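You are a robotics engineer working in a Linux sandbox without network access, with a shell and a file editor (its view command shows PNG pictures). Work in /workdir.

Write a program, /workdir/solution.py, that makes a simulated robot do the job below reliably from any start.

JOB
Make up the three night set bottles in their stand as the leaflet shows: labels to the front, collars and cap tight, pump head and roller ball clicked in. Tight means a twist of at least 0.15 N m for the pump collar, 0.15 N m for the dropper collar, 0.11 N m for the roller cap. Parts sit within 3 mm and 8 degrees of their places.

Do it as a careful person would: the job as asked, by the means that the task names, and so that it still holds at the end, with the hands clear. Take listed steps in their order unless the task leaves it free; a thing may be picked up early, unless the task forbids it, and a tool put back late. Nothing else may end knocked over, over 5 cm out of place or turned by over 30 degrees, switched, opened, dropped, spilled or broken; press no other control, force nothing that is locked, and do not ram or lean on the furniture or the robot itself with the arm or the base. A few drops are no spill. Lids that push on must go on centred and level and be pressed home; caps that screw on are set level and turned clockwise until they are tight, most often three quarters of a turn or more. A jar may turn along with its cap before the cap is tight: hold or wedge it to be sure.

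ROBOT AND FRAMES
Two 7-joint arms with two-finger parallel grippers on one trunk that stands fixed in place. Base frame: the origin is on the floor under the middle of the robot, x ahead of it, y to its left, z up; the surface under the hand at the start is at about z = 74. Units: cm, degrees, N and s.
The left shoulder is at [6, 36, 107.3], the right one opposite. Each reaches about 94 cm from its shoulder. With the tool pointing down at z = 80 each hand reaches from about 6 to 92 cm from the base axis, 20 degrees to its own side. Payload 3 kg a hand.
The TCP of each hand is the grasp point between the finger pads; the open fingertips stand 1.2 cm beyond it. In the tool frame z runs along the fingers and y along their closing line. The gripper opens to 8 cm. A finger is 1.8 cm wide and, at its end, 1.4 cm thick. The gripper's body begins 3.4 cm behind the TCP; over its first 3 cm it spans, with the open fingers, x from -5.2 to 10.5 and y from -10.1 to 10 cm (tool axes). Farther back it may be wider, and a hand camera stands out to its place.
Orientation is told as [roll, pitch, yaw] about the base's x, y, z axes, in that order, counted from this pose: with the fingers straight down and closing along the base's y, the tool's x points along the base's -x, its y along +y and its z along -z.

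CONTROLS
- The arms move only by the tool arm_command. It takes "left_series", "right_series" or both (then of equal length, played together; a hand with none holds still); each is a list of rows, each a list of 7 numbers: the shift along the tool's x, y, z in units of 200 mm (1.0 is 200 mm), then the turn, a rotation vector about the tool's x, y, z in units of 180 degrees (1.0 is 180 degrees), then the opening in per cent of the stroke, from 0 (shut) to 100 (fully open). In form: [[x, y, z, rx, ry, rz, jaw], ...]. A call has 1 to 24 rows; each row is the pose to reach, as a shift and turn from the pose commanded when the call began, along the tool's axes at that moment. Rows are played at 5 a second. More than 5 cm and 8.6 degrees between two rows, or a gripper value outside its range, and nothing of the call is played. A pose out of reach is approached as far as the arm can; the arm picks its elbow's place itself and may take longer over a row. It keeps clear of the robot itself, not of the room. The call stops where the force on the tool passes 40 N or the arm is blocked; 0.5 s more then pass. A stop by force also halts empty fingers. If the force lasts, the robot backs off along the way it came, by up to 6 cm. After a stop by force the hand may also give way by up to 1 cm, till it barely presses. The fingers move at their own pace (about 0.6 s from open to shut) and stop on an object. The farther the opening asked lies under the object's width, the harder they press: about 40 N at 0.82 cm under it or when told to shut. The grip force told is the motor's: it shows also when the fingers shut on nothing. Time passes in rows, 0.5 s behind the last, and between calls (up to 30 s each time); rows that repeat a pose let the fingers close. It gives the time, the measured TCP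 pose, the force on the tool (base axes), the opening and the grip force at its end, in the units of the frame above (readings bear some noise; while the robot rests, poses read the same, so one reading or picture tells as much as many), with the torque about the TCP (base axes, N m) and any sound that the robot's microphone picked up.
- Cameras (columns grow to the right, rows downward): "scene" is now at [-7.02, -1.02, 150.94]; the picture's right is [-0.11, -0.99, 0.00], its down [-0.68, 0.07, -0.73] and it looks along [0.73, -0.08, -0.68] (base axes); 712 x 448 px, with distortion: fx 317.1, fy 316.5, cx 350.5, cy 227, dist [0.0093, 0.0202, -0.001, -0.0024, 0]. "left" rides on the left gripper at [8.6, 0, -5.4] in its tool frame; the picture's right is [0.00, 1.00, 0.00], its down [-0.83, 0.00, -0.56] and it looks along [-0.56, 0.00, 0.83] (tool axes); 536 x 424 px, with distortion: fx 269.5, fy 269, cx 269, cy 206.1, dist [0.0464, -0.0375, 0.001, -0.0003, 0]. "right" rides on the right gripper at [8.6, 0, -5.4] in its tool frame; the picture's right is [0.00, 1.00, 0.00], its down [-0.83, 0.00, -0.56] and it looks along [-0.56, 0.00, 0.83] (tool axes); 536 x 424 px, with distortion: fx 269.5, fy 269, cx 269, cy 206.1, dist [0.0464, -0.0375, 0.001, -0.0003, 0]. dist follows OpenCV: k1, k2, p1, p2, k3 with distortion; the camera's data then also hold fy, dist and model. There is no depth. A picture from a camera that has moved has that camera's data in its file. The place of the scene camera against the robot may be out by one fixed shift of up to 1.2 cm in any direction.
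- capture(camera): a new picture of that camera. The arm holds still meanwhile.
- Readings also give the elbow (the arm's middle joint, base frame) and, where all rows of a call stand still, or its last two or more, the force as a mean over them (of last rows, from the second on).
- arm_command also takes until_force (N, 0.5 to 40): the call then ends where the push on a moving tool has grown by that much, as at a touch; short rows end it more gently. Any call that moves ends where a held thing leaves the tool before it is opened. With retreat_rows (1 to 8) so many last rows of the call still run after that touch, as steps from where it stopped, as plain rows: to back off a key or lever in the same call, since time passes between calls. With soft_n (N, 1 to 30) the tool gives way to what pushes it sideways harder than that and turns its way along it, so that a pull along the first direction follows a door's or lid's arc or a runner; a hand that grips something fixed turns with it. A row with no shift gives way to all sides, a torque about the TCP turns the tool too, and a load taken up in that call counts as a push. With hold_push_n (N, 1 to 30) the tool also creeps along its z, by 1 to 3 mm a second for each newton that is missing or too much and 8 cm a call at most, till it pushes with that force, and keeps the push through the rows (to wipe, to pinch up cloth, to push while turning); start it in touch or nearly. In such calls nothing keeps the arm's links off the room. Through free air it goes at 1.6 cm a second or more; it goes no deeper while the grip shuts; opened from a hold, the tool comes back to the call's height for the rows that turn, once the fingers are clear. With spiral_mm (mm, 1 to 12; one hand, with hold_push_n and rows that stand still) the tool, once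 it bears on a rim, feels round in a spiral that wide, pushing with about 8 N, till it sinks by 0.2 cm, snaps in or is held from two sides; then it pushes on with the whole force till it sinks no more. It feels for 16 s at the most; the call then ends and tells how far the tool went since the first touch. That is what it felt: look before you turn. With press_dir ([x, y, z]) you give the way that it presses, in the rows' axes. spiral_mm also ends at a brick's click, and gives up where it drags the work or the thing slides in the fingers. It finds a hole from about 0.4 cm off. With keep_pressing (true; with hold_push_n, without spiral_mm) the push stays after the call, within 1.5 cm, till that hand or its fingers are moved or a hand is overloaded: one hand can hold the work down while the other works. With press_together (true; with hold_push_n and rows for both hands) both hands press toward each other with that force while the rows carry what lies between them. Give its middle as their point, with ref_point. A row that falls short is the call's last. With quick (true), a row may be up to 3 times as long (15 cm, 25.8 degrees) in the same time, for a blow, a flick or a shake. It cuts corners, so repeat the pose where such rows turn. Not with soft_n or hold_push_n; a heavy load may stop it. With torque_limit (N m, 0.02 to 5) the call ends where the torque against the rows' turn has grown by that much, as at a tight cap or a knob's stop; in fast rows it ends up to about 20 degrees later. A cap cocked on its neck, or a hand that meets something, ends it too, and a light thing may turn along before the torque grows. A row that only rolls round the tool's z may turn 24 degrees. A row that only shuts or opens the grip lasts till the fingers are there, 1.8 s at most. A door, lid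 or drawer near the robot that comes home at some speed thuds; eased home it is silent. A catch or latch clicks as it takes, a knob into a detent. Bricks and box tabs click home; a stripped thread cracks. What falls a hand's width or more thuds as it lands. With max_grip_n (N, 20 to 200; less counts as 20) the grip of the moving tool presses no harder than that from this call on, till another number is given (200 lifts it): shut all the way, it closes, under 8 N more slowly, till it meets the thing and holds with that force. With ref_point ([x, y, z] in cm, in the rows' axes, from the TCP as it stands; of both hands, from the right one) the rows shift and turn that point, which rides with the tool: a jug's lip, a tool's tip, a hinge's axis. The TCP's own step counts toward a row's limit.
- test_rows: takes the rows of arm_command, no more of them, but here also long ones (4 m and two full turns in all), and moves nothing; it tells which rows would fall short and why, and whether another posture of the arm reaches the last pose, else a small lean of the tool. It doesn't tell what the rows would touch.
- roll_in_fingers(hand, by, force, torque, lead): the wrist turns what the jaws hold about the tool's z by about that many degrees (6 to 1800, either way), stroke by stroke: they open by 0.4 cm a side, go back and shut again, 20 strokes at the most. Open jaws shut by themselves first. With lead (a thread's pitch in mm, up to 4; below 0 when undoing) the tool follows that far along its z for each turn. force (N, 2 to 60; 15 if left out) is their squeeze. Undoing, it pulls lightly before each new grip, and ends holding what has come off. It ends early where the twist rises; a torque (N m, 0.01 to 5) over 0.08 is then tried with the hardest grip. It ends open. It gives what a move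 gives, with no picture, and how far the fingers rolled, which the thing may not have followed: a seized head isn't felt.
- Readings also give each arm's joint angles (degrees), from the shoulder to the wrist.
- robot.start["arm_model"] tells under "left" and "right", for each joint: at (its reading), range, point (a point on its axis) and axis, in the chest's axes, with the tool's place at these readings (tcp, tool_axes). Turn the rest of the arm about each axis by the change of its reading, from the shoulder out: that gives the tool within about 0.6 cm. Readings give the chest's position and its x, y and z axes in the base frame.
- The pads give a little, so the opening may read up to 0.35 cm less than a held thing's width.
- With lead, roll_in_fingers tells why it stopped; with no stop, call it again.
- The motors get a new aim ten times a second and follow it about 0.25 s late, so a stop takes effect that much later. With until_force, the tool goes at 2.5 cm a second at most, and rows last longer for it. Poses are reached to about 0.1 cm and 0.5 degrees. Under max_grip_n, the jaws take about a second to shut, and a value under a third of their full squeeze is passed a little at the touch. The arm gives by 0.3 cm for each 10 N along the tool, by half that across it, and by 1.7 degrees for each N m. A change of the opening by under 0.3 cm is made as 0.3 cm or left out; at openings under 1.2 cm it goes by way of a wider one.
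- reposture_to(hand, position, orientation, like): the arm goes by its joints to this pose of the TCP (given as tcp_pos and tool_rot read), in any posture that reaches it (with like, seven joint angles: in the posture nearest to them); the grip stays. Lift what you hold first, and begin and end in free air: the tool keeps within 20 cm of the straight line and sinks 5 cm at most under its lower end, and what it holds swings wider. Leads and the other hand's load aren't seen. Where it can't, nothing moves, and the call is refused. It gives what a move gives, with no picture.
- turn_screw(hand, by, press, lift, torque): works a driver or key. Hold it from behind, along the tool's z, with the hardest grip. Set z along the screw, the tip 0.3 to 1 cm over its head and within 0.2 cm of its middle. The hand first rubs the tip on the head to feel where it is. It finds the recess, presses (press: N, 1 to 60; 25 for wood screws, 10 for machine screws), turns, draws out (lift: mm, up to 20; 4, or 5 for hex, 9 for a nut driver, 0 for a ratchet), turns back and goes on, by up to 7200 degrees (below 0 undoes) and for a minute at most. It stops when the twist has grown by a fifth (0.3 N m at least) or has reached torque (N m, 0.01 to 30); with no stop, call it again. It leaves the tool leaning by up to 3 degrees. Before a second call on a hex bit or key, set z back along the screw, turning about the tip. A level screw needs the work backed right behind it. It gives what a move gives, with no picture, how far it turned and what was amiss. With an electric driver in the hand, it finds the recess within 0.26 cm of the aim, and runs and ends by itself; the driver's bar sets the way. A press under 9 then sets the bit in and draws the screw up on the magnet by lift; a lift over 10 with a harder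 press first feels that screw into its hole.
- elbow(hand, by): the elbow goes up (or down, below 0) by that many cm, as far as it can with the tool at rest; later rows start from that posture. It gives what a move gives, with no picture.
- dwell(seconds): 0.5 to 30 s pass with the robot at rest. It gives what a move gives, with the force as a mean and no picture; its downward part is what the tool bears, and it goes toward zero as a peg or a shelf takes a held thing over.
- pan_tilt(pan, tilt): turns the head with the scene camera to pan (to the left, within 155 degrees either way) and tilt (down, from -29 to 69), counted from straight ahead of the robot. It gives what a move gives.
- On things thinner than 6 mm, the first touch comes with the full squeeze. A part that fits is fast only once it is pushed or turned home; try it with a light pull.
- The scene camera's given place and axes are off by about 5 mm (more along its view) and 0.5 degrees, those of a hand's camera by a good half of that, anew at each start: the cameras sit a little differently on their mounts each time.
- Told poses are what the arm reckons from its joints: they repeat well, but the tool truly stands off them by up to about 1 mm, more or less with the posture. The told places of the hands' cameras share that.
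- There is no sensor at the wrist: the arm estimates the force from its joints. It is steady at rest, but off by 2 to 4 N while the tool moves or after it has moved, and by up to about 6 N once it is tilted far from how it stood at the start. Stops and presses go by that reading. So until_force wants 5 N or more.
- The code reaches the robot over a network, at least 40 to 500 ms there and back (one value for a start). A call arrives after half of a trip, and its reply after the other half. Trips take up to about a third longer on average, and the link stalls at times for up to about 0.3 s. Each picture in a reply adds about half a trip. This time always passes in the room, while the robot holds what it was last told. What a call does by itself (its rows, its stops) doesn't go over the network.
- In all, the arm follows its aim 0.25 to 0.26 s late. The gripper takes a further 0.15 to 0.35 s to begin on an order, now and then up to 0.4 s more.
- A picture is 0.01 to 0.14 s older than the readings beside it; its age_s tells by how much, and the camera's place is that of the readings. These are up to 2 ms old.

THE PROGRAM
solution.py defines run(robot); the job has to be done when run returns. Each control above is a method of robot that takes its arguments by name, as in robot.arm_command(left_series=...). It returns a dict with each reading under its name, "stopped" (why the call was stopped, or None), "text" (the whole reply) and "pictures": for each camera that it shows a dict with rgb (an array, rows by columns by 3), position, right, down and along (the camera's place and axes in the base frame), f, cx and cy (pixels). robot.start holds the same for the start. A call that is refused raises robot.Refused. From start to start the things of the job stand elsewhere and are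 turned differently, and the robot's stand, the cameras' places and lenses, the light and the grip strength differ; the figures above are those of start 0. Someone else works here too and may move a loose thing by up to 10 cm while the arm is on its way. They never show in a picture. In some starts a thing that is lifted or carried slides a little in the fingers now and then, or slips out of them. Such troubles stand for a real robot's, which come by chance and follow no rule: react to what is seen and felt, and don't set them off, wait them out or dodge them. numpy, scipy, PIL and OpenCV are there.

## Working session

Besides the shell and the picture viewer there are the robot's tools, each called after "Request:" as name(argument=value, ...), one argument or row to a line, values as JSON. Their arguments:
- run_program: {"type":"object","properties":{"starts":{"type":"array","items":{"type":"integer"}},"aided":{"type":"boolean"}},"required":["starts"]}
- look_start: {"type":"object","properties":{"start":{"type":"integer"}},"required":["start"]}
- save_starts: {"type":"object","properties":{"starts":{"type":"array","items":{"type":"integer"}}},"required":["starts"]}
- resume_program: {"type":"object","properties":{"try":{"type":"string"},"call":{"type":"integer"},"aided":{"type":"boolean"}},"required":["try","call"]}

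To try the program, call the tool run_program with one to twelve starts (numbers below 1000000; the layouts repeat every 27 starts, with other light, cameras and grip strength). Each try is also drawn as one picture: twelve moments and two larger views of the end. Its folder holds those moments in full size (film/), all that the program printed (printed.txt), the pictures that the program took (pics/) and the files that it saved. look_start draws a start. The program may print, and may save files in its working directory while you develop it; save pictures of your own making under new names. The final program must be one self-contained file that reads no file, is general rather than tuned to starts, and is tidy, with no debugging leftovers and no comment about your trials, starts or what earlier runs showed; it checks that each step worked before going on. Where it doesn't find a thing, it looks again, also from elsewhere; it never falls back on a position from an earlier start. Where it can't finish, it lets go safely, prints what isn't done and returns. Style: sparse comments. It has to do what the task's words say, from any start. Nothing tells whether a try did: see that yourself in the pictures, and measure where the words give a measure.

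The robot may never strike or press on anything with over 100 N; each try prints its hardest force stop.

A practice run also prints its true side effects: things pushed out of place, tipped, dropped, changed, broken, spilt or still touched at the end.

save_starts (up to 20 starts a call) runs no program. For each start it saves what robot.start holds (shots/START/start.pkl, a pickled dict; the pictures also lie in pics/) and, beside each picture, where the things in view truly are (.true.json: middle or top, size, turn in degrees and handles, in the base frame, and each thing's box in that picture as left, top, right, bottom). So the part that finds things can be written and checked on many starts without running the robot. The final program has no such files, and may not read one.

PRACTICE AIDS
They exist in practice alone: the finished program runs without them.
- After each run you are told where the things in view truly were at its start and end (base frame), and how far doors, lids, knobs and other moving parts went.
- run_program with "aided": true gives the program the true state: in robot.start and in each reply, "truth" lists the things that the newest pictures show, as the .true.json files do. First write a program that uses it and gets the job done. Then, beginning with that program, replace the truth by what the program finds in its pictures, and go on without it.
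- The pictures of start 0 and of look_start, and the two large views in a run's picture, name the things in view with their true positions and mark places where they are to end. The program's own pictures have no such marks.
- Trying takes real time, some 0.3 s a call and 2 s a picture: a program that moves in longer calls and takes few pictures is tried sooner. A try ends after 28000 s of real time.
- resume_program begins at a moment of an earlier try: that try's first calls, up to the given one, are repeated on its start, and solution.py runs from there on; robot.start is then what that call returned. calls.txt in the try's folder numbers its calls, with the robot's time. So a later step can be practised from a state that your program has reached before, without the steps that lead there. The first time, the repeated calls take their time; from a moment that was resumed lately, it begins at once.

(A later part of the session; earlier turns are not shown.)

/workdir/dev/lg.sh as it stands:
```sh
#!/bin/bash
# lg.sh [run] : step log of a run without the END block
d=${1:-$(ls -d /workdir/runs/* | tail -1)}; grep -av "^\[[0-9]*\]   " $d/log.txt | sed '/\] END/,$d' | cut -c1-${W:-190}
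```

```bash
cd /workdir; cat dev/bench.py; sed -n 1,45p dev/shapes.py; cat dev/calib.py
```

```text
FOUND = 0.27
TRAYS = ("left tray", "right tray")
SEARCH_ORDER = (*BOTTLES, *CAPS, *HOLDERS, "pump head")


def bottle_of(name):
    return name if name in BOTTLES else bottle_of(PARTS[name].base)


def length_below(name):
    return PARTS[name].entry if name in HOLDERS else 0.0


def grips_on(name):
    """The ways to hold a thing from above: from each side that suits the fingers, upright or leaning."""
    sides = (90, 180, 270, 0) if name in BOTTLES else (90,) if name in ROUND else (90, 270)
    for pitch in (0, -12, 12, -24, 24):
        for side in sides:
            for at in STAND_WALLS if name == "stand" else (0,):
                point = np.array([at, 0, PARTS[name].grip + 0.016 * abs(pitch)])
                yield Hold(name, Body(SHAPES[name], np.zeros(3), np.eye(3)), point, tool_axes(side, pitch))


class Bench:
    """Knows what stands where on the table, and takes the hands round it."""

    def __init__(self, robot):
        readings = dict(robot.start)
        self.arms = [Arm(robot, readings, side) for side in ("left", "right")]
        self.things, self.scores, self.last_seen, self.mounted = {}, {}, {}, []

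    @property
    def stand(self):
        return self.things["stand"]

    @property
    def assembly(self):
        return [self.things[name] for name in ("stand", *self.mounted)]

    def tray_under(self, pos):
        for name in TRAYS:
            if (np.abs((pos - self.things[name].pos) @ self.things[name].axes)[:2] < TRAY_HALF).all():
                return name
        return None

    def place_of(self, name):
        part = PARTS[name]
        at = BOTTLES[name][0] if name in BOTTLES else 0
        return Body(SHAPES[name], self.things[part.base].world((at, 0, part.seat)), self.stand.axes)

    def follow(self, name, body):
        """Notes a new pose of the stand or a tray; what it carries goes along."""
        old = self.things[name]
        riders = self.mounted if name == "stand" else [other for other, thing in self.things.items()
                                                       if other.endswith("holder") and self.tray_under(thing.pos) == name]
        motion = body.axes @ old.axes.T
        for thing in map(self.things.get, riders):
            thing.pos, thing.axes = body.pos + motion @ (thing.pos - old.pos), motion @ thing.axes
        self.things[name] = body

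    def obstacles(self, arm, but=None, at=None):
        """All things but the one named, the one held and those that stand in line with the point at."""
        skipped = (but, arm.hold and arm.hold.name)
        return Obstacles([body for name, body in self.things.items() if name not in skipped
                          and (at is None or name in ("stand", *TRAYS) or apart(body.pos, at) > 1.5)], arm.level + TRAY_FLOOR)

    def travel(self, arm, pos, axes):
        """Up, across as low as is clear of things, and down."""
        obstacles, start, start_axes = self.obstacles(arm), arm.pos, arm.axes
        swing = arm.wrist_yaw(pos, axes) - arm.yaw
        lean = rotvec(about_z(-swing) @ axes @ start_axes.T)
        steps = np.linspace(0, 1, 2 + int(apart(pos, start) + abs(swing) / 5))
        for height in np.arange(min(start[2], pos[2]), 108):
            first, last = (np.r_[p[:2], max(p[2], height)] for p in (start, pos))
            if all(obstacles.room(first + (last - first) * t, about_z(swing * t) @ turn(lean * t) @ start_axes,
                                  max(arm.gap, arm.opening), arm.hold) > (2.0 if arm.hold else 1.2) for t in steps):
                break
        if height > start[2]:
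            arm.move(arm.drawn_in(first, start_axes), step=3)
        if height > pos[2]:
            arm.move(arm.drawn_in(last, axes), axes)
        arm.move(pos, axes, 3)

    def park(self, arm):
        home = np.array([46, 46 * arm.sign, 102])
        if np.linalg.norm(arm.pos - home) > 2:
            self.travel(arm, home, tool_axes())

    def give_way_to(self, arm):
        self.park(self.arms[arm.side == "left"])

    def see(self, arm, point, distance, yaw, pitch=0.0):
        obstacles = self.obstacles(arm)
        for farther in range(0, 20, 2):
            pos, axes = arm.pose_to_see(point, distance + farther, yaw, pitch)
            if obstacles.room(pos, axes, max(arm.gap, arm.opening), arm.hold) > 2:
                break
        self.travel(arm, pos, axes)
        return arm.look()

    def best_turn(self, arm, hold, body, rise):
        """How much room and reach the hand has with the body held so, and the body at the turn where that is most."""
        obstacles = self.obstacles(arm, hold.name, body.pos)

        def ease(turned):
            pos, axes = hold.tool_pose(turned)
            reach = min(arm.reach(pos, axes), arm.reach(pos + rise * UP, axes))
            room = obstacles.room(pos, axes, PARTS[hold.name].width + 1.4)
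            return (min(2.5 * room, reach / 2, arm.wrist_room(pos, axes) / 20, 1.0)
                    - max(1.5 - room, 0) / 8 - abs(arm.wrist_yaw(pos, axes)) / 1000)

        turns = [body.moved(spin=spin) for spin in (range(0, 360, 15) if hold.name in ROUND else [0])]
        return max(((ease(turned), turned) for turned in turns), key=lambda option: option[0])

    def plan_grip(self, arm, name, goal):
        """The grip that suits both the thing's place and its goal: its ease, and the tool's pose."""
        options = []
        for hold in grips_on(name):
            ease, body = self.best_turn(arm, hold, self.things[name], 1 + length_below(name))
            ease = min(ease, self.best_turn(arm, hold, goal, PARTS[name].entry + 3)[0])
            pos, axes = hold.tool_pose(body)
            options.append((ease - 2 * abs(axes[2, 0]), pos, axes))
        return max(options, key=lambda option: option[0])

    def survey(self):
        for arm in self.arms:
            self.park(arm)
        self.find_in_scene()
        for arm, tray in zip(self.arms[::-1], TRAYS[::-1]):
            self.give_way_to(arm)
            centre = self.things[tray].pos
            views = self.views_round(arm, centre)
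            calibrate_on_pads(arm, views[0])
            self.calibrate(arm)
            for view in views:
                view.mount(arm.mount)
            self.find_things(arm, centre, views)

    def find_in_scene(self):
        arm, middle, yaws = self.arms[0], np.array([70, 0, TABLE]), range(0, 180, 10)
        for pan in (None, 0, 20, -20):
            if pan is not None:
                arm.call("pan_tilt", pan=pan, tilt=47)
            view = View(arm.call("capture", camera="scene")["pictures"]["scene"], np.zeros(6))
            trays = likely_places(SHAPES["tray"], [view], middle, 55, 1.5, yaws, 2)
            bodies = sorted(trays, key=lambda tray: -tray.pos[1]) + likely_places(SHAPES["stand"], [view], middle, 45, 1.0, yaws, 1)
            if len(bodies) == 3 and all(view.paint_score(body, np.zeros((1, 3))) > 0.35 for body in bodies):
                self.things.update(zip((*TRAYS, "stand"), bodies))
                return
        raise Trouble("the stand and the trays aren't in sight")

    def find_stand(self, arm):
        for distance, aside in ((26, 0), (36, 0), (36, 12), (36, -12)):
            view = self.see(arm, self.stand.pos + (0, aside, STAND_TOP), distance, 0)
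            body, score = locate("stand", [view], self.stand.pos, 18, lambda _: arm.level)
            if score > FOUND:
                self.follow("stand", body)
                return view
        raise Trouble("the stand isn't in sight")

    def calibrate(self, arm):
        first = arm.mount
        for _ in range(3):
            views, top = [self.find_stand(arm)], self.stand.world((0, 0, STAND_TOP))
            views += [self.see(arm, top, 20, yaw * arm.sign, pitch) for yaw, pitch in ((-75, 0), (40, -15))]
            if calibrate_on_stand(arm, views, self.stand) > 0.55:
                arm.level = self.stand.pos[2]
                return
            arm.mount = first
        raise Trouble(f"the {arm.side} camera can't be calibrated")

    def views_round(self, arm, centre):
        return [self.see(arm, centre + (0, aside * arm.sign, 1), distance, yaw * arm.sign)
                for aside, distance, yaw in ((-5, 34, 0), (0, 28, 50), (0, 28, -50))]

    def find_things(self, arm, centre, views):
        """Finds anew the trays and the loose parts that these views show."""
        for name in TRAYS:
            old = self.things[name]
            if apart(old.pos, centre) < 17:
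                body, score = locate("tray", views, old.pos, 13, lambda _: arm.level)
                if score > FOUND:
                    self.follow(name, body.moved(spin=180 * (abs(wrap(body.yaw - old.yaw)) > 90)))
        loose = [name for name in SEARCH_ORDER if name not in self.mounted]
        for name in loose:
            if name in self.things and apart(self.things[name].pos, centre) < 14:
                self.lose(name)
        for name in loose:
            taken = [body.pos for other, body in self.things.items() if other in SEARCH_ORDER and other != name]
            body, score = locate(name, views, centre, 20, lambda pos: arm.level + TRAY_FLOOR * bool(self.tray_under(pos)), taken)
            if score > (self.scores[name] if name in self.things else FOUND):
                self.things[name], self.scores[name] = body, score
                self.things.update({name + " holder": holder for holder in holder_of(name, body)})

    def lose(self, name):
        self.last_seen[name] = self.things.pop(name).pos
        if name in self.mounted:
            self.mounted.remove(name)

    def search(self, name):
        """Looks for a part where it was last, then all over the working place."""
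        spots = [self.things[other].pos + (ahead, 0, 0) for ahead in (0, -12) for other in (*TRAYS, "stand")]
        if name in self.last_seen:
            spots.sort(key=lambda spot: apart(spot, self.last_seen[name]))
            spots.insert(0, np.r_[self.last_seen[name][:2], TABLE])
        for spot in spots:
            arm = max(self.arms, key=lambda arm: arm.reach(spot))
            self.give_way_to(arm)
            self.find_things(arm, spot, self.views_round(arm, spot))
            if name in self.things:
                return
        raise Trouble(f"the {name} can't be found")

    def still_there(self, name, views):
        """Whether the views show the thing about where it was; its pose is left as it is."""
        body = self.things[name]
        others = self.assembly if name == "stand" else holder_of(name, body)
        return fit(body.moved(), views, 0.1, 0, 1, [other for other in others if other is not body]) > 0.35

    def measure(self, arm, name):
        """Measures a loose thing from close by; one that isn't there is marked as lost."""
        body = self.things[name]
        point = body.world((0, 0, PARTS[name].grip))
        views = [self.see(arm, point, 16, yaw * arm.sign) for yaw in (-45, 15)]
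        refine(name, body, views)
        if likeness(body, views, holder_of(name, body)) < FOUND:
            self.lose(name)
            raise Trouble(f"the {name} is no longer where it was")

    def track_stand(self, views, pivot=(0, 0, 0), span=3):
        stand, riders = self.stand.moved(), self.assembly[1:]
        snap(stand, views, (0.4, 0.4, 0), 0.1, spins(span, 1.5), riders, pivot=pivot)
        if fit(stand, views, (0.3, 0.3, 0.05), 0, 2, riders) < 0.4:
            return False
        self.follow("stand", stand)
        return True

    def inspect(self, arm, name):
        """Measures the stand at a part's place, and the bottle there with what is on it."""
        bottle = bottle_of(name)
        at, *_, height, _ = BOTTLES[bottle]
        for _ in range(3):
            point = self.stand.world((at, 0, height if bottle in self.mounted else STAND_TOP))
            views = [self.see(arm, point, 16, self.stand.yaw + 90 + 4 * at + aside * arm.sign) for aside in (-32, 32)]
            if self.track_stand(views):
                for other in self.mounted:
                    if bottle_of(other) == bottle:
                        fit(self.things[other], views, 0.08, 1, 1, self.assembly, reaches=(4, 3, 2, 2, 1.5))
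                return views
            self.find_stand(arm)
        raise Trouble("the stand can't be measured")

    def place_for_stand(self, view):
        """The nearest pose on bare table where the stand faces the robot and both arms reach its pockets."""
        trays = [self.things[name] for name in TRAYS]
        outline = np.vstack([tray.world(tray.shape.points) for tray in trays])
        yaw = self.stand.yaw if abs(wrap(self.stand.yaw + 90)) < 30 else -90
        footprint, wood = grid((STAND_HALF[0] + 2, STAND_HALF[1] + 2.3, 0), 1), cv2.blur(view.paint("wood"), (7, 7))

        def free(body):
            if box_distance((outline - body.pos) @ body.axes, body.shape.bounds[None]).min() < 1.2:
                return False
            points = body.world(footprint)
            pixels = view.project(points)
            covered = np.any([thing.hides(points, view.eye, 0.8) for thing in (self.stand, *trays, *view.blockers)], 0)
            return np.mean(covered | view.inside(pixels) & (view.sample(wood, pixels[:, None])[:, 0] > 0.3)) > 0.97

        bodies = [Body(self.stand.shape, self.stand.pos + shift, about_z(yaw)) for shift in grid(((-18, 2), 12, 0), 1)]
        bodies.sort(key=lambda body: apart(body.pos, self.stand.pos) / 10 - min(self.reach_round(body), 4))
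        return next(filter(free, bodies), None)

    def free_spot(self, arm, name):
        """An upright pose on a tray, in easy reach and away from the other things."""
        others = [body.pos for other, body in self.things.items() if other not in (name, *TRAYS)]
        spots = np.vstack([self.things[tray].world(grid((10, 4.5, 0), 1.5)) for tray in TRAYS])
        spot = max(spots, key=lambda pos: min(*(apart(pos, other) for other in others), arm.reach(pos + 6 * UP) + 2, 9)
                   - apart(pos, self.things[name].pos) / 20)
        return Body(SHAPES[name], np.r_[spot[:2], arm.level + TRAY_FLOOR], self.stand.axes)

    def reach_round(self, stand):
        left, right = self.arms
        return min(arm.reach(stand.world((BOTTLES[name][0], 0, 10))) for arm, name in
                   ((left, "lotion bottle"), (left, "eye gel bottle"), (right, "serum bottle")))


STAND_TOP, STAND_HALF, POCKET_FLOOR, TRAY_HALF, TRAY_FLOOR = 2.8, (10.0, 3.8), 0.8, (13.5, 8.0), 0.4
# pocket's place along the stand, half width, shoulder, neck radius, bore radius, height, label (half width, foot, top)
BOTTLES = {"lotion bottle": (-6.4, 1.9, 8.6, 1.2, 0.72, 10.0, (1.52, 2.37, 7.21)),
           "serum bottle": (0.0, 1.6, 6.6, 0.89, 0.57, 8.0, (1.22, 2.39, 6.03)),
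           "eye gel bottle": (6.0, 1.3, 5.8, 0.79, 0.52, 7.2, (0.92, 2.37, 5.23))}
# outer radius, height, radius of the hole
CAPS = {"pump collar": (1.6, 1.75, 0.62), "dropper collar": (1.3, 1.8, 0.62), "roller cap": (1.2, 3.15, 0)}
# parts that stand in a holder: its height over the table and its radius
HOLDERS = {"pump stem": (8.4, 0.95), "pipette": (6.6, 0.8), "roller ball": (1.4, 0.95)}
ROUND = (*CAPS, *HOLDERS)
# In the leaflet's order: what each part goes on and how high it sits there, how far over that seat it meets it and
# a light touch leaves it, and the height, width and force of the grip on it.
Part = namedtuple("Part", "base seat entry rest grip width force")
PARTS = {"stand": Part(None, 0.0, 0.3, 0.0, 2.4, 2.9, 40),
         "lotion bottle": Part("stand", POCKET_FLOOR, 2.0, 0.0, 7.2, 3.8, 30),
         "serum bottle": Part("stand", POCKET_FLOOR, 2.0, 0.0, 5.9, 3.2, 30),
         "eye gel bottle": Part("stand", POCKET_FLOOR, 2.0, 0.0, 5.0, 2.6, 30),
         "pump stem": Part("lotion bottle", 10.0, 7.8, 0.9, 1.5, 1.2, 30),
         "pump collar": Part("pump stem", -1.25, 1.2, 0.0, 1.4, 3.2, 30),
         "pump head": Part("pump stem", 1.5, 1.1, 0.45, 1.4, 1.8, 40),
         "pipette": Part("serum bottle", 8.0, 6.0, 0.0, 1.6, 1.2, 30),
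         "dropper collar": Part("serum bottle", 6.75, 2.95, 0.75, 1.6, 2.6, 30),
         "roller ball": Part("eye gel bottle", 7.2, 0.8, 0.1, 1.32, 1.5, 40),
         "roller cap": Part("eye gel bottle", 6.0, 1.2, 0.7, 2.0, 2.4, 30)}
STAND_WALLS = (-3.05, 3.15)
# The hand in its tool frame: a finger, counted from its pad's face, and the body with its bracket and camera.
FINGER_BOXES = np.array([((-0.9, -0.03, -0.65), (0.9, 1.4, 0.9)), ((-0.9, 0.9, -1.6), (0.9, 2.1, -0.65)),
                         ((-1.0, 1.3, -2.4), (1.0, 2.8, -1.5)), ((-1.1, 1.4, -5), (1.1, 3.3, -2.3))])
PALM_BOXES = np.array([((-1.7, 0, -5), (1.7, 10.1, -3.4)), ((-2.4, 0, -15), (2.4, 10.1, -5)),
                       ((-5.2, 0, -15), (0, 1.6, -4.3)), ((0, 0, -15), (10.5, 2.5, -4.5))])


def make_stand():
    s = Shape()
    hx, hy = STAND_HALF
    s.loop(rectangle(-hx + 0.02, hx - 0.02, -hy, hy, STAND_TOP), step=0.4)
    s.loop(front_rectangle(4.52, -hy, 0.89, 2.31), step=0.4)
    s.boxes.append((np.array([-hx, -hy, 0]), np.array([hx, hy, STAND_TOP])))
    for at, half, *_ in BOTTLES.values():
        pocket = half + 0.045
        s.loop(rectangle(at - pocket, at + pocket, -pocket, pocket, STAND_TOP))
    along = np.linspace(-9.2, 9.2, 7)
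    s.spot("white", [(x, y, STAND_TOP) for x in along for y in (-2.9, 2.9)] + [(x, 0, STAND_TOP) for x in (-9.2, -3, 3, 8.7)])


def snap(body, views, spans, step, turns=((0, 0, 0),), others=(), frame=np.eye(3), pivot=(0, 0, 0)):
    """Moves the body to the best of a grid of shifts and turns, given in the frame's axes."""
    point, shifts, best = body.world(pivot), grid(spans, step) @ frame.T, (-1, None, None)
    pixel = np.linalg.norm(point - views[0].eye) / views[0].focal[0]
    blur = float(np.clip(round(step / pixel) / 2, 1, 4))
    for spin in turns:
        axes = turn(frame @ spin) @ body.axes
        trial = Body(body.shape, point - axes @ pivot, axes)
        scores = scores_at([(view, trial) for view in views], shifts, blur, [o for o in others if o is not body])
        if scores.max() > best[0]:
            best = scores.max(), trial.pos + shifts[scores.argmax()], axes
    score, body.pos, body.axes = best
    return score


def spins(span, step):
    return [(0, 0, angle) for angle in np.arange(-span, span + 1e-6, step)]


def calibrate_on_pads(arm, view):
    """Finds where the camera really sits from the open fingers in its picture."""
    bare = view.bare()
    bare.mount(np.zeros(6))
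    shifts = grid((0.9, 0.9, 1.1), 0.06)
    scores = scores_at([(bare, pad) for pad in view.pads], -shifts @ bare.axes, 1.0)
    start = np.r_[shifts[scores.argmax()], 0, 0, 0]
    x, share = adjust(lambda x: bare.mount(start + np.r_[x, 0, 0, 0]), [0.3] * 3, [(bare, pad) for pad in view.pads], (), (3, 2, 2, 1.5))
    arm.mount = start + np.r_[x, 0, 0, 0]
    view.mount(arm.mount)
    return share


def calibrate_on_stand(arm, views, stand, others=()):
    """Refines the camera's mount and the stand's pose together, from views round the stand."""
    bare = [view.bare() for view in views]
    pos, axes, start = stand.pos.copy(), stand.axes.copy(), arm.mount.copy()

    def place(x):
        for view in views + bare:
            view.mount(start + x[:6])
        stand.pos, stand.axes = pos + x[6:9], about_z(x[9]) @ axes

    pairs = [(view, stand) for view in views] + [(view, pad) for view in bare for pad in view.pads]
    x, share = adjust(place, [0.3] * 3 + [0.4] * 3 + [0.5] * 3 + [3], pairs, others, (6, 4, 4, 3, 3, 2, 2, 1.5))
    arm.mount = start + x[:6]
    return share
```

Request:
run_program(
  starts=[3,9,16,24],
  aided=true,
)

```text
start 3: the program ran to its end; ended at 2600 s after 2259 calls; force stops 0; side effects: lotion engine is still touched; picture: runs/080_start3/film.png
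truly, at the start (base frame, cm): bottle stand middle [72.9, 4.2, 75.4], turned -94.0 degrees; lotion bottle middle [76.0, 34.5, 79.4], turned -76.0 degrees; serum bottle middle [77.2, -14.7, 78.4], turned -104.0 degrees; eye gel bottle middle [76.0, 24.0, 78.0], turned -102.0 degrees; pump stem middle [76.5, 41.0, 79.8], turned -90.0 degrees; dropper pipette middle [79.5, -31.5, 79.2], turned -84.0 degrees; pump collar middle [69.0, 37.0, 75.3], turned -90.0 degrees; pump head middle [69.2, 27.8, 75.3], turned -20.0 degrees; dropper collar middle [70.6, -18.9, 75.3], turned -84.0 degrees; roller ball middle [72.6, -32.3, 75.7], turned -84.0 degrees; roller cap middle [75.2, -24.5, 76.0], turned -84.0 degrees; left serum tray middle [73.0, 31.5, 78.2], turned -90.0 degrees; right serum tray middle [75.0, -22.5, 77.3], turned -84.0 degrees
truly, at the end (base frame, cm): bottle stand middle [72.8, 4.2, 75.4], turned -95.0 degrees; lotion bottle middle [73.4, 10.5, 79.8], turned -95.0 degrees; serum bottle middle [72.8, 4.2, 78.8], turned -95.0 degrees; eye gel bottle middle [72.3, -1.8, 78.4], turned -95.0 degrees; pump stem middle [73.5, 10.5, 83.1], turned 142.0 degrees; dropper pipette middle [79.5, -31.5, 79.2], turned -84.0 degrees; pump collar middle [73.4, 10.5, 85.4], turned -111.0 degrees; pump head middle [69.2, 27.8, 75.3], turned -20.0 degrees; dropper collar middle [70.6, -18.9, 75.3], turned -84.0 degrees; roller ball middle [72.6, -32.3, 75.7], turned -84.0 degrees; roller cap middle [75.2, -24.5, 76.0], turned -84.0 degrees; left serum tray middle [73.0, 31.5, 78.2], turned -90.0 degrees; night set leaflet middle [105.0, 15.0, 87.3], turned -88.0 degrees; right serum tray middle [75.0, -22.5, 77.3], turned -84.0 degrees
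ABORTED

start 9: the program ran to its end; ended at 1554 s after 951 calls; force stops 2, the hardest at 41 N; side effects: none; picture: runs/080_start9/film.png
truly, at the start (base frame, cm): bottle stand middle [74.7, -5.7, 75.4], turned -92.0 degrees; lotion bottle middle [81.0, 24.5, 79.4], turned -76.0 degrees; serum bottle middle [81.5, -26.2, 78.4], turned -113.0 degrees; eye gel bottle middle [81.0, 14.0, 78.0], turned -102.0 degrees; pump stem middle [81.5, 31.0, 79.8], turned -90.0 degrees; dropper pipette middle [81.2, -43.2, 79.2], turned -93.0 degrees; pump collar middle [74.0, 27.0, 75.3], turned -90.0 degrees; pump head middle [74.3, 17.8, 75.3], turned -20.0 degrees; dropper collar middle [74.4, -29.4, 75.3], turned -93.0 degrees; roller ball middle [74.2, -42.9, 75.7], turned -93.0 degrees; roller cap middle [78.1, -35.6, 76.0], turned -93.0 degrees; left serum tray middle [78.0, 21.5, 78.2], turned -90.0 degrees; right serum tray middle [78.2, -33.6, 77.3], turned -93.0 degrees
truly, at the end (base frame, cm): bottle stand middle [66.3, -5.5, 75.4], turned -91.0 degrees; lotion bottle middle [66.4, 0.9, 79.8], turned -91.0 degrees; serum bottle middle [66.3, -5.5, 78.8], turned -89.0 degrees; eye gel bottle middle [66.2, -11.5, 78.4], turned -90.0 degrees; pump stem middle [66.5, 0.9, 82.2], turned 95.0 degrees; dropper pipette middle [66.3, -5.5, 81.4], turned -137.0 degrees; pump collar middle [66.4, 0.9, 84.5], turned 26.0 degrees; pump head middle [65.7, 1.0, 87.2], turned -96.0 degrees; dropper collar middle [66.3, -5.5, 82.5], turned 140.0 degrees; roller cap middle [66.2, -11.5, 82.4], turned 149.0 degrees; right serum tray middle [78.2, -33.8, 77.3], turned -93.0 degrees

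start 16: the program ran to its end; ended at 2290 s after 1743 calls; force stops 0; side effects: lotion collar is still touched; picture: runs/080_start16/film.png
truly, at the start (base frame, cm): bottle stand middle [72.2, 0.3, 75.4], turned -88.0 degrees; lotion bottle middle [76.0, 29.5, 79.4], turned -76.0 degrees; serum bottle middle [76.1, -20.0, 78.4], turned -103.0 degrees; eye gel bottle middle [76.0, 19.0, 78.0], turned -102.0 degrees; pump stem middle [76.5, 36.0, 79.8], turned -90.0 degrees; dropper pipette middle [78.7, -36.9, 79.2], turned -83.0 degrees; pump collar middle [69.0, 32.0, 75.3], turned -90.0 degrees; pump head middle [69.3, 22.8, 75.3], turned -20.0 degrees; dropper collar middle [69.6, -24.4, 75.3], turned -83.0 degrees; roller ball middle [71.8, -37.7, 75.7], turned -83.0 degrees; roller cap middle [74.3, -29.8, 76.0], turned -83.0 degrees; left serum tray middle [73.0, 26.5, 78.2], turned -90.0 degrees
truly, at the end (base frame, cm): bottle stand middle [70.2, 1.4, 75.4], turned -88.0 degrees; lotion bottle middle [70.1, 7.6, 79.9], turned -88.0 degrees; serum bottle middle [70.2, 1.4, 78.8], turned -88.0 degrees; eye gel bottle middle [70.4, -4.5, 78.4], turned -88.0 degrees; pump stem middle [70.3, 7.4, 82.4], turned -88.0 degrees; dropper pipette middle [78.7, -36.9, 79.2], turned -83.0 degrees; pump collar middle [70.1, 8.1, 88.4], turned -149.0 degrees; pump head middle [69.2, 22.8, 75.3], turned -20.0 degrees; dropper collar middle [69.6, -24.4, 75.3], turned -83.0 degrees; roller ball middle [71.8, -37.7, 75.7], turned -83.0 degrees; roller cap middle [74.3, -29.8, 76.0], turned -83.0 degrees; left serum tray middle [73.0, 26.5, 78.2], turned -90.0 degrees; night set leaflet middle [103.1, -2.4, 87.3], turned -89.0 degrees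; right serum tray middle [74.1, -27.9, 77.3], turned -83.0 degrees
Not done: pump collar, pump head, pipette, dropper collar, roller ball, roller cap
ABORTED

start 24: the program ran to its end; ended at 2601 s after 2129 calls; force stops 0; side effects: lotion engine is still touched; picture: runs/080_start24/film.png
truly, at the start (base frame, cm): bottle stand middle [70.4, 10.4, 75.4], turned -91.0 degrees; lotion bottle middle [76.0, 39.5, 79.4], turned -76.0 degrees; serum bottle middle [77.2, -11.6, 78.4], turned -109.0 degrees; eye gel bottle middle [76.0, 29.0, 78.0], turned -102.0 degrees; pump stem middle [76.5, 46.0, 79.8], turned -90.0 degrees; dropper pipette middle [77.9, -28.6, 79.2], turned -89.0 degrees; pump collar middle [69.0, 42.0, 75.3], turned -90.0 degrees; pump head middle [69.3, 32.8, 75.3], turned -20.0 degrees; dropper collar middle [70.2, -15.2, 75.3], turned -89.0 degrees; roller ball middle [70.9, -28.7, 75.7], turned -89.0 degrees; roller cap middle [74.3, -21.1, 76.0], turned -89.0 degrees; right serum tray middle [74.3, -19.1, 77.3], turned -89.0 degrees
truly, at the end (base frame, cm): bottle stand middle [68.3, 8.4, 75.4], turned -91.0 degrees; lotion bottle middle [68.4, 14.8, 79.8], turned -91.0 degrees; serum bottle middle [68.4, 8.5, 78.8], turned -91.0 degrees; eye gel bottle middle [68.3, 2.4, 78.4], turned -90.0 degrees; pump stem middle [68.5, 14.8, 90.6], turned 112.0 degrees; dropper pipette middle [77.9, -28.6, 79.2], turned -89.0 degrees; pump collar middle [68.4, 14.8, 92.9], turned 117.0 degrees; pump head middle [69.3, 32.8, 75.3], turned -20.0 degrees; dropper collar middle [70.2, -15.2, 75.3], turned -89.0 degrees; roller ball middle [70.9, -28.7, 75.7], turned -89.0 degrees; roller cap middle [74.3, -21.1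, 76.0], turned -89.0 degrees; left serum tray middle [73.0, 36.5, 78.2], turned -90.0 degrees; night set leaflet middle [105.6, 10.3, 87.3], turned -80.0 degrees; right serum tray middle [74.3, -19.1, 77.3], turned -89.0 degrees
ABORTED
```

```bash
cd /workdir; W=170 dev/lg.sh runs/080_start9 | awk '/start_thread/{f=1} f' | head -150
```

```text
[211] == start_thread
[215] -- track_stand True [66.22 -5.44 73.97] e[ 0.02  0.06 -0.03] eyaw -0.1 tilt 0.0/0 fit[0.66]
[215] -- inspect pump collar lotion  [66.29  1.   74.82] e[-0.11  0.1   0.02] eyaw 1.2 tilt 0.7/0 | pump st [66.42  0.86 85.72] e[-0.08 -0.04  0.02] tilt 1.3/1 | pump co 
[225] -- stroke pump collar (90, 11, 0.5) 90 False Tz -0.04 
[233] -- feel_collar 1.50 loose None 85.4 y-175.0 t0 | 83.1 y-97.0 t0 | 79.8 y-91.0 t0
[241] -- let_slip_in 7.90 False  85.4 y-176.0 t2 | 83.1 y-78.0 t2 | 79.8 y-91.0 t0 fit[0.82]
[247] -- feel_collar 1.49 loose 1.499399608315474 85.4 y-176.0 t1 | 83.1 y-77.0 t1 | 79.8 y-91.0 t0
[257] -- let_slip_in 7.53 False  85.4 y169.0 t2 | 83.1 y-69.0 t2 | 79.8 y-91.0 t0 fit[0.82]
[263] -- feel_collar 1.50 loose 1.499399608315474 85.4 y169.0 t2 | 83.1 y-69.0 t2 | 79.8 y-91.0 t0
[274] -- let_slip_in 7.76 False  85.4 y-179.0 t2 | 83.1 y-67.0 t2 | 79.8 y-91.0 t0 fit[0.84]
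[280] -- feel_collar 1.49 loose 1.499399608315474 85.4 y-179.0 t1 | 83.1 y-68.0 t1 | 79.8 y-91.0 t0
[292] -- let_slip_in 7.39 False  85.4 y176.0 t6 | 83.1 y-68.0 t4 | 79.8 y-91.0 t0 fit[0.82]
[299] -- feel_collar 1.51 loose 1.499399608315474 85.4 y166.0 t0 | 83.1 y-73.0 t0 | 79.8 y-91.0 t0
[308] -- let_slip_in 7.62 False  85.2 y166.0 t0 | 82.9 y-74.0 t1 | 79.8 y-91.0 t0 fit[0.83]
[314] -- feel_collar 1.48 loose 1.499399608315474 85.4 y166.0 t0 | 83.1 y-74.0 t0 | 79.8 y-91.0 t0
[327] -- let_slip_in 7.85 False  85.4 y169.0 t2 | 83.1 y-72.0 t2 | 79.8 y-91.0 t0 fit[0.81]
[336] -- feel_collar 1.49 loose 1.499399608315474 85.4 y170.0 t0 | 83.1 y-72.0 t0 | 79.8 y-91.0 t0
[344] -- let_slip_in 7.48 False  85.4 y174.0 t2 | 83.1 y-71.0 t2 | 79.8 y-91.0 t0 fit[0.83]
[350] -- feel_collar 1.53 loose 1.499399608315474 85.4 y175.0 t1 | 83.1 y-71.0 t1 | 79.8 y-91.0 t0
[360] -- let_slip_in 7.71 False  85.5 y164.0 t7 | 83.1 y-86.0 t4 | 79.8 y-91.0 t0 fit[0.84]
[367] -- feel_collar 1.72 loose 1.499399608315474 85.4 y164.0 t6 | 83.1 y-86.0 t4 | 79.8 y-91.0 t0
[367] == level_collar
[388] -- feel_collar 1.54 loose 1.499399608315474 85.4 y165.0 t1 | 83.1 y-87.0 t1 | 79.8 y-91.0 t0
[402] -- let_slip_in 7.34 False  85.2 y163.0 t0 | 82.9 y-87.0 t2 | 79.8 y-91.0 t0 fit[0.83]
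[408] -- feel_collar 1.35 loose 1.499399608315474 85.2 y163.0 t0 | 82.9 y-85.0 t2 | 79.8 y-91.0 t0
[420] -- stroke pump collar (120, 11, 0.8) 120 False Tz -0.08 
[429] -- feel_collar 1.24 loose 1.499399608315474 85.1 y43.0 t0 | 82.8 y-101.0 t2 | 79.8 y-91.0 t0
[430] == screw pump collar
[434] -- track_stand True [66.24 -5.44 73.99] e[ 0.04  0.06 -0.01] eyaw -0.1 tilt 0.0/0 fit[0.71]
[434] -- inspect pump collar lotion  [66.28  0.95 74.89] e[-0.12  0.05  0.09] eyaw 0.6 tilt 0.6/0 | pump st [66.35  0.84 85.64] e[-0.15  0.04  0.24] tilt 1.1/2 | pump co 
[442] -- stroke pump collar (150, 11, 0.3) 150 False Tz -0.13 
[443] -- track_stand True [66.21 -5.42 74.01] e[0.01 0.08 0.01] eyaw -0.1 tilt 0.0/0 fit[0.73]
[443] -- thread_left pump collar 0.48 true [66.4, 0.9, 85.0] y-108.0 t0 stand -91.0 fit[0.72]
[450] -- stroke pump collar (150, 11, 0.3) 150 False Tz -0.08 
[451] -- track_stand True [66.18 -5.39 74.03] e[-0.02  0.11  0.03] eyaw -0.1 tilt 0.0/0 fit[0.82]
[451] -- thread_left pump collar 0.36 true [66.4, 0.9, 84.9] y102.0 t0 stand -91.0 fit[0.69]
[461] -- stroke pump collar (150, 11, 0.3) 150 False Tz 0.06 
[462] -- track_stand True [66.19 -5.43 74.04] e[-0.01  0.07  0.04] eyaw -0.2 tilt 0.0/0 fit[0.74]
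[462] -- thread_left pump collar 0.18 true [66.4, 0.9, 84.7] y-48.0 t0 stand -91.0 fit[0.74]
[471] -- stroke pump collar (150, 11, 0.3) 150 False Tz -0.07 
[472] -- track_stand True [66.21 -5.41 74.05] e[0.01 0.09 0.05] eyaw -0.2 tilt 0.0/0 fit[0.78]
[472] -- thread_left pump collar 0.06 true [66.4, 0.9, 84.6] y161.0 t0 stand -91.0 fit[0.7]
[479] -- stroke pump collar (150, 11, 0.3) 135 True Tz -0.16 
[480] -- track_stand True [66.22 -5.34 74.04] e[0.02 0.16 0.04] eyaw -0.2 tilt 0.0/0 fit[0.71]
[480] -- thread_left pump collar 0.07 true [66.3, 0.9, 84.5] y27.0 t0 stand -91.0 fit[0.65]
[486] -- stroke pump collar (150, 11, 0.3) 8 True Tz -0.16 
[487] -- track_stand True [66.21 -5.59 74.06] e[ 0.01 -0.09  0.06] eyaw -0.2 tilt 0.0/0 fit[0.61]
[487] -- thread_left pump collar 0.09 true [66.4, 0.9, 84.5] y26.0 t0 stand -91.0 fit[0.41]
[487] == fit_part pump head
[492] -- track_stand True [66.26 -5.38 74.  ] e[ 0.06  0.12 -0.  ] eyaw -0.2 tilt 0.0/0 fit[0.7]
[492] -- inspect pump head lotion  [66.33  1.03 74.87] e[-0.07  0.13  0.07] eyaw 1.7 tilt 0.6/0 | pump st [66.42  0.97 84.87] e[-0.08  0.07  0.07] tilt 0.9/1 | pump co [6
[496] -- measure pump head [74.5  18.47 74.44] e[-0.06 -0.03  0.04] eyaw 2.1 tilt 0.0/0 fit[0.78] like[0.54]
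[498] -- still_there pump head True fit[0.63]
[502] -- pick pump head left yaw -108 pitch -0 gap 1.73
[505] -- check_load pump head False [66.47  1.   90.44] e[0.02 0.04 0.04] eyaw 2.1 tilt 0.2/0 fit[0.54]
[505] -- still_there stand True fit[0.71]
[510] -- lower pump head left 0.42 [ 0.09 -0.04  0.42]
[510] == click_in pump head
[517] -- track_stand True [66.22 -5.46 74.  ] e[0.02 0.04 0.  ] eyaw -0.2 tilt 0.0/0 fit[0.71]
[517] -- inspect pump head lotion  [66.25  0.99 74.94] e[-0.05  0.09  0.14] eyaw 0.3 tilt 0.3/0 | pump st [66.38  0.89 84.88] e[-0.02 -0.01  0.08] tilt 0.9/1 | pump co [6
[517] -- sits pump head True miss [-0.04  0.09 -0.02] [66.34  0.95 86.36] e[-0.01  0.    0.06] eyaw 1.0 tilt 1.2/1 fit[0.63]
[517] == fit_part pipette
[522] -- track_stand True [66.28 -5.52 73.96] e[ 0.08 -0.02 -0.04] eyaw -0.0 tilt 0.0/0 fit[0.64]
[522] -- inspect pipette serum b [66.3  -5.54 74.82] e[-0.   -0.04  0.02] eyaw 0.7 tilt 0.1/0 fit[0.71]
[526] -- measure pipette [ 81.22 -43.33  80.58] e[ 0.02 -0.13 -0.02] tilt 0.0/0 fit[0.76] like[0.5]
[528] -- still_there pipette True fit[0.92]
[535] -- pick pipette right yaw -0 pitch 0 gap 1.21
[538] -- check_load pipette False [66.38 -5.58 91.9 ] e[ 0.08 -0.08  0.  ] tilt 0.4/0 fit[0.63]
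[538] -- still_there stand True fit[0.73]
[542] -- lower pipette left -0.05 [ 0.03  0.01 -0.05]
[549] -- track_stand True [66.24 -5.54 73.93] e[ 0.04 -0.04 -0.07] eyaw -0.1 tilt 0.0/0 fit[0.66]
[549] -- inspect pipette serum b [66.29 -5.53 74.83] e[-0.01 -0.03  0.03] eyaw 0.7 tilt 0.3/0 | pipette [66.32 -5.54 82.75] e[ 0.02 -0.04 -0.05] tilt 0.1/0 fit[0.71, 0.86
[549] -- sits pipette True miss [0.07 0.01 0.01] [66.33 -5.54 82.84] e[ 0.03 -0.04  0.04] tilt 0.4/0 fit[0.82]
[549] == fit_part dropper collar
[553] -- track_stand True [66.23 -5.56 73.96] e[ 0.03 -0.06 -0.04] eyaw 0.0 tilt 0.0/0 fit[0.6]
[553] -- inspect dropper collar serum b [66.25 -5.58 74.82] e[-0.05 -0.08  0.02] eyaw 1.0 tilt 0.4/0 | pipette [66.33 -5.58 82.84] e[ 0.03 -0.08  0.04] tilt 0.5/0 fit[0.6
[557] -- measure dropper collar [ 74.45 -29.4   74.43] e[ 0.05 -0.    0.03] tilt 0.0/0 fit[0.65] like[0.61]
[559] -- still_there dropper collar True fit[0.77]
[564] -- pick dropper collar right yaw 0 pitch -0 gap 2.54
[568] -- check_load dropper collar False [66.29 -5.55 87.59] e[0.09 0.05 0.09] tilt 0.1/0 fit[0.48]
[568] -- still_there stand True fit[0.83]
[574] -- lower dropper collar left 0.79 [0.03 0.06 0.79]
[576] == screw dropper collar
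[580] -- track_stand True [66.27 -5.53 73.95] e[ 0.07 -0.03 -0.05] eyaw -0.0 tilt 0.0/0 fit[0.64]
[580] -- inspect dropper collar serum b [66.24 -5.58 74.85] e[ 0.04 -0.08  0.05] eyaw 1.0 tilt 0.1/0 | pipette [66.3  -5.62 82.85] e[ 0.   -0.02  0.05] tilt 1.0/0 | dropp
[590] -- stroke dropper collar (150, 11, 0.3) 100 False Tz 0.11 
[591] -- track_stand True [66.29 -5.54 73.95] e[ 0.09 -0.04 -0.05] eyaw 0.0 tilt 0.0/0 fit[0.59]
[591] -- thread_left dropper collar 0.72 true [66.2, -5.5, 83.1] y-133.0 t0 stand -91.0 fit[0.62]
[599] -- stroke dropper collar (150, 11, 0.3) 100 False Tz 0.04 
[600] -- track_stand True [66.29 -5.54 73.96] e[ 0.09 -0.04 -0.04] eyaw -0.0 tilt 0.0/0 fit[0.59]
[600] -- thread_left dropper collar 0.68 true [66.2, -5.5, 83.0] y126.0 t0 stand -91.0 fit[0.56]
[609] -- stroke dropper collar (150, 11, 0.3) 100 False Tz 0.06 
[610] -- track_stand True [66.19 -5.56 73.95] e[-0.01 -0.06 -0.05] eyaw -0.5 tilt 0.0/0 fit[0.57]
[610] -- thread_left dropper collar 0.52 true [66.2, -5.5, 83.0] y27.0 t0 stand -91.0 fit[0.54]
[618] -- stroke dropper collar (150, 11, 0.3) 105 False Tz 0.15 
[619] -- track_stand True [66.29 -5.55 73.96] e[ 0.09 -0.05 -0.04] eyaw -0.1 tilt 0.0/0 fit[0.67]
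[619] -- thread_left dropper collar 0.43 true [66.2, -5.5, 82.9] y-78.0 t0 stand -91.0 fit[0.64]
[628] -- stroke dropper collar (150, 11, 0.3) 100 False Tz 0.04 
[629] -- track_stand True [66.28 -5.54 73.98] e[ 0.08 -0.04 -0.02] eyaw -0.0 tilt 0.0/0 fit[0.61]
[629] -- thread_left dropper collar 0.37 true [66.2, -5.5, 82.8] y-178.0 t0 stand -91.0 fit[0.59]
[636] -- stroke dropper collar (150, 11, 0.3) 100 False Tz 0.16 
[637] -- track_stand True [66.28 -5.55 73.99] e[ 0.08 -0.05 -0.01] eyaw -0.0 tilt 0.0/0 fit[0.55]
[637] -- thread_left dropper collar 0.30 true [66.3, -5.5, 82.7] y83.0 t0 stand -91.0 fit[0.65]
[644] -- stroke dropper collar (150, 11, 0.3) 100 False Tz -0.12 
[645] -- track_stand True [66.23 -5.56 73.98] e[ 0.03 -0.06 -0.02] eyaw -0.5 tilt 0.0/0 fit[0.64]
[645] -- thread_left dropper collar 0.21 true [66.2, -5.5, 82.6] y-17.0 t0 stand -91.0 fit[0.72]
[654] -- stroke dropper collar (150, 11, 0.3) 105 False Tz 0.03 
[655] -- track_stand True [66.21 -5.53 73.99] e[ 0.01 -0.03 -0.01] eyaw 0.3 tilt 0.0/0 fit[0.61]
[655] -- thread_left dropper collar 0.10 true [66.2, -5.5, 82.5] y-122.0 t0 stand -91.0 fit[0.56]
[662] -- stroke dropper collar (150, 11, 0.3) 100 False Tz 0.32 
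[663] -- track_stand True [66.22 -5.54 73.96] e[ 0.02 -0.04 -0.04] eyaw -0.5 tilt 0.0/0 fit[0.63]
[663] -- thread_left dropper collar 0.10 true [66.2, -5.5, 82.5] y139.0 t0 stand -91.0 fit[0.73]
[669] -- stroke dropper collar (150, 11, 0.3) 5 True Tz 0.07 
[670] -- track_stand True [66.2  -5.53 73.94] e[-0.   -0.03 -0.06] eyaw -0.2 tilt 0.0/0 fit[0.78]
[670] -- thread_left dropper collar 0.00 true [66.2, -5.5, 82.5] y139.0 t0 stand -91.0 fit[0.4]
[676] -- stroke dropper collar (150, 11, 0.3) 4 True Tz 0.08 
[677] -- track_stand True [66.2  -5.53 73.93] e[-0.   -0.03 -0.07] eyaw -0.2 tilt 0.0/0 fit[0.78]
[677] -- thread_left dropper collar -0.03 true [66.2, -5.5, 82.5] y139.0 t0 stand -91.0 fit[0.57]
[677] == fit_part roller ball
[682] -- track_stand True [66.23 -5.58 73.96] e[ 0.03 -0.08 -0.04] eyaw -0.0 tilt 0.0/0 fit[0.67]
[682] -- inspect roller ball eye gel [ 66.09 -11.57  74.78] e[-0.01 -0.07 -0.02] eyaw -0.1 tilt 0.5/0 fit[0.73]
[686] -- measure roller ball [ 74.26 -42.97  75.32] e[ 0.06 -0.07 -0.08] tilt 0.0/0 fit[0.71] like[0.33]
[688] -- still_there roller ball True fit[0.63]
[692] -- pick roller ball right yaw 0 pitch -0 gap 1.39
[695] -- check_load roller ball False [ 66.32 -11.61  85.73] e[ 0.12 -0.11 -0.07] tilt 0.2/0 fit[0.67]
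[695] -- still_there stand True fit[0.62]
[704] -- lower roller ball left 0.04 [0.1  0.01 0.04]
[704] == click_in roller ball
[709] !! the roller ball doesn't click in
[709] == let_go
[710] == put_down
[714] -- check_load roller ball True [ 74.27 -42.97  79.33] e[ 0.17 -0.07  0.03] tilt 2.0/5 fit[0.58]
[719] -- check_load roller ball False [ 74.21 -42.96  76.18] e[ 0.11 -0.06  0.08] tilt 0.4/7 fit[0.61]
[726] -- check_load roller ball False [ 74.24 -42.95  76.19] e[ 0.14 -0.05  0.09] tilt 0.2/7 fit[0.6]
[731] -- check_load roller ball False [ 74.28 -43.    75.63] e[ 0.08 -0.1   0.03] tilt 0.2/7 fit[0.49]
[735] -- check_load roller ball False [ 74.35 -42.87  75.6 ] e[ 0.15 -0.07  0.  ] tilt 0.2/7 fit[0.5]
[739] -- check_load roller ball False [ 74.16 -42.98  75.62] e[ 0.16 -0.08  0.02] tilt 0.1/7 fit[0.5]
[743] -- check_load roller ball False [ 74.39 -43.01  75.62] e[ 0.09 -0.01  0.02] tilt 0.1/7 fit[0.41]
[752] -- check_load roller ball False [ 74.21 -42.82  75.64] e[ 0.11 -0.02  0.04] tilt 0.1/7 fit[0.55]
[763] -- check_load roller ball False [ 74.18 -43.12  75.63] e[ 0.08 -0.02  0.03] tilt 0.1/8 fit[0.52]
[770] -- check_load roller ball False [ 74.47 -42.93  75.62] e[ 0.07 -0.03  0.02] tilt 0.3/8 fit[0.45]
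[776] -- check_load roller ball False [ 74.13 -42.87  75.62] e[ 0.13 -0.07  0.02] tilt 0.3/8 fit[0.42]
[782] -- check_load roller ball False [ 74.37 -43.09  75.58] e[ 0.07  0.01 -0.02] tilt 0.3/8 fit[0.44]
[793] -- check_load roller ball False [ 74.34 -42.79  75.62] e[0.14 0.01 0.02] tilt 0.0/8 fit[0.49]
[802] -- check_load roller ball False [ 74.15 -43.03  75.63] e[ 0.15 -0.03  0.03] tilt 0.0/8 fit[0.43]
[809] -- check_load roller ball False [ 74.46 -42.97  75.62] e[ 0.06 -0.07  0.02] tilt 0.1/8 fit[0.41]
[809] -- FAILED lower {}
[809] !! the roller ball doesn't go in
[811] == fit_part roller ball
[815] -- track_stand True [66.31 -5.62 73.97] e[ 0.01 -0.12 -0.03] eyaw 0.4 tilt 0.0/0 fit[0.74]
```

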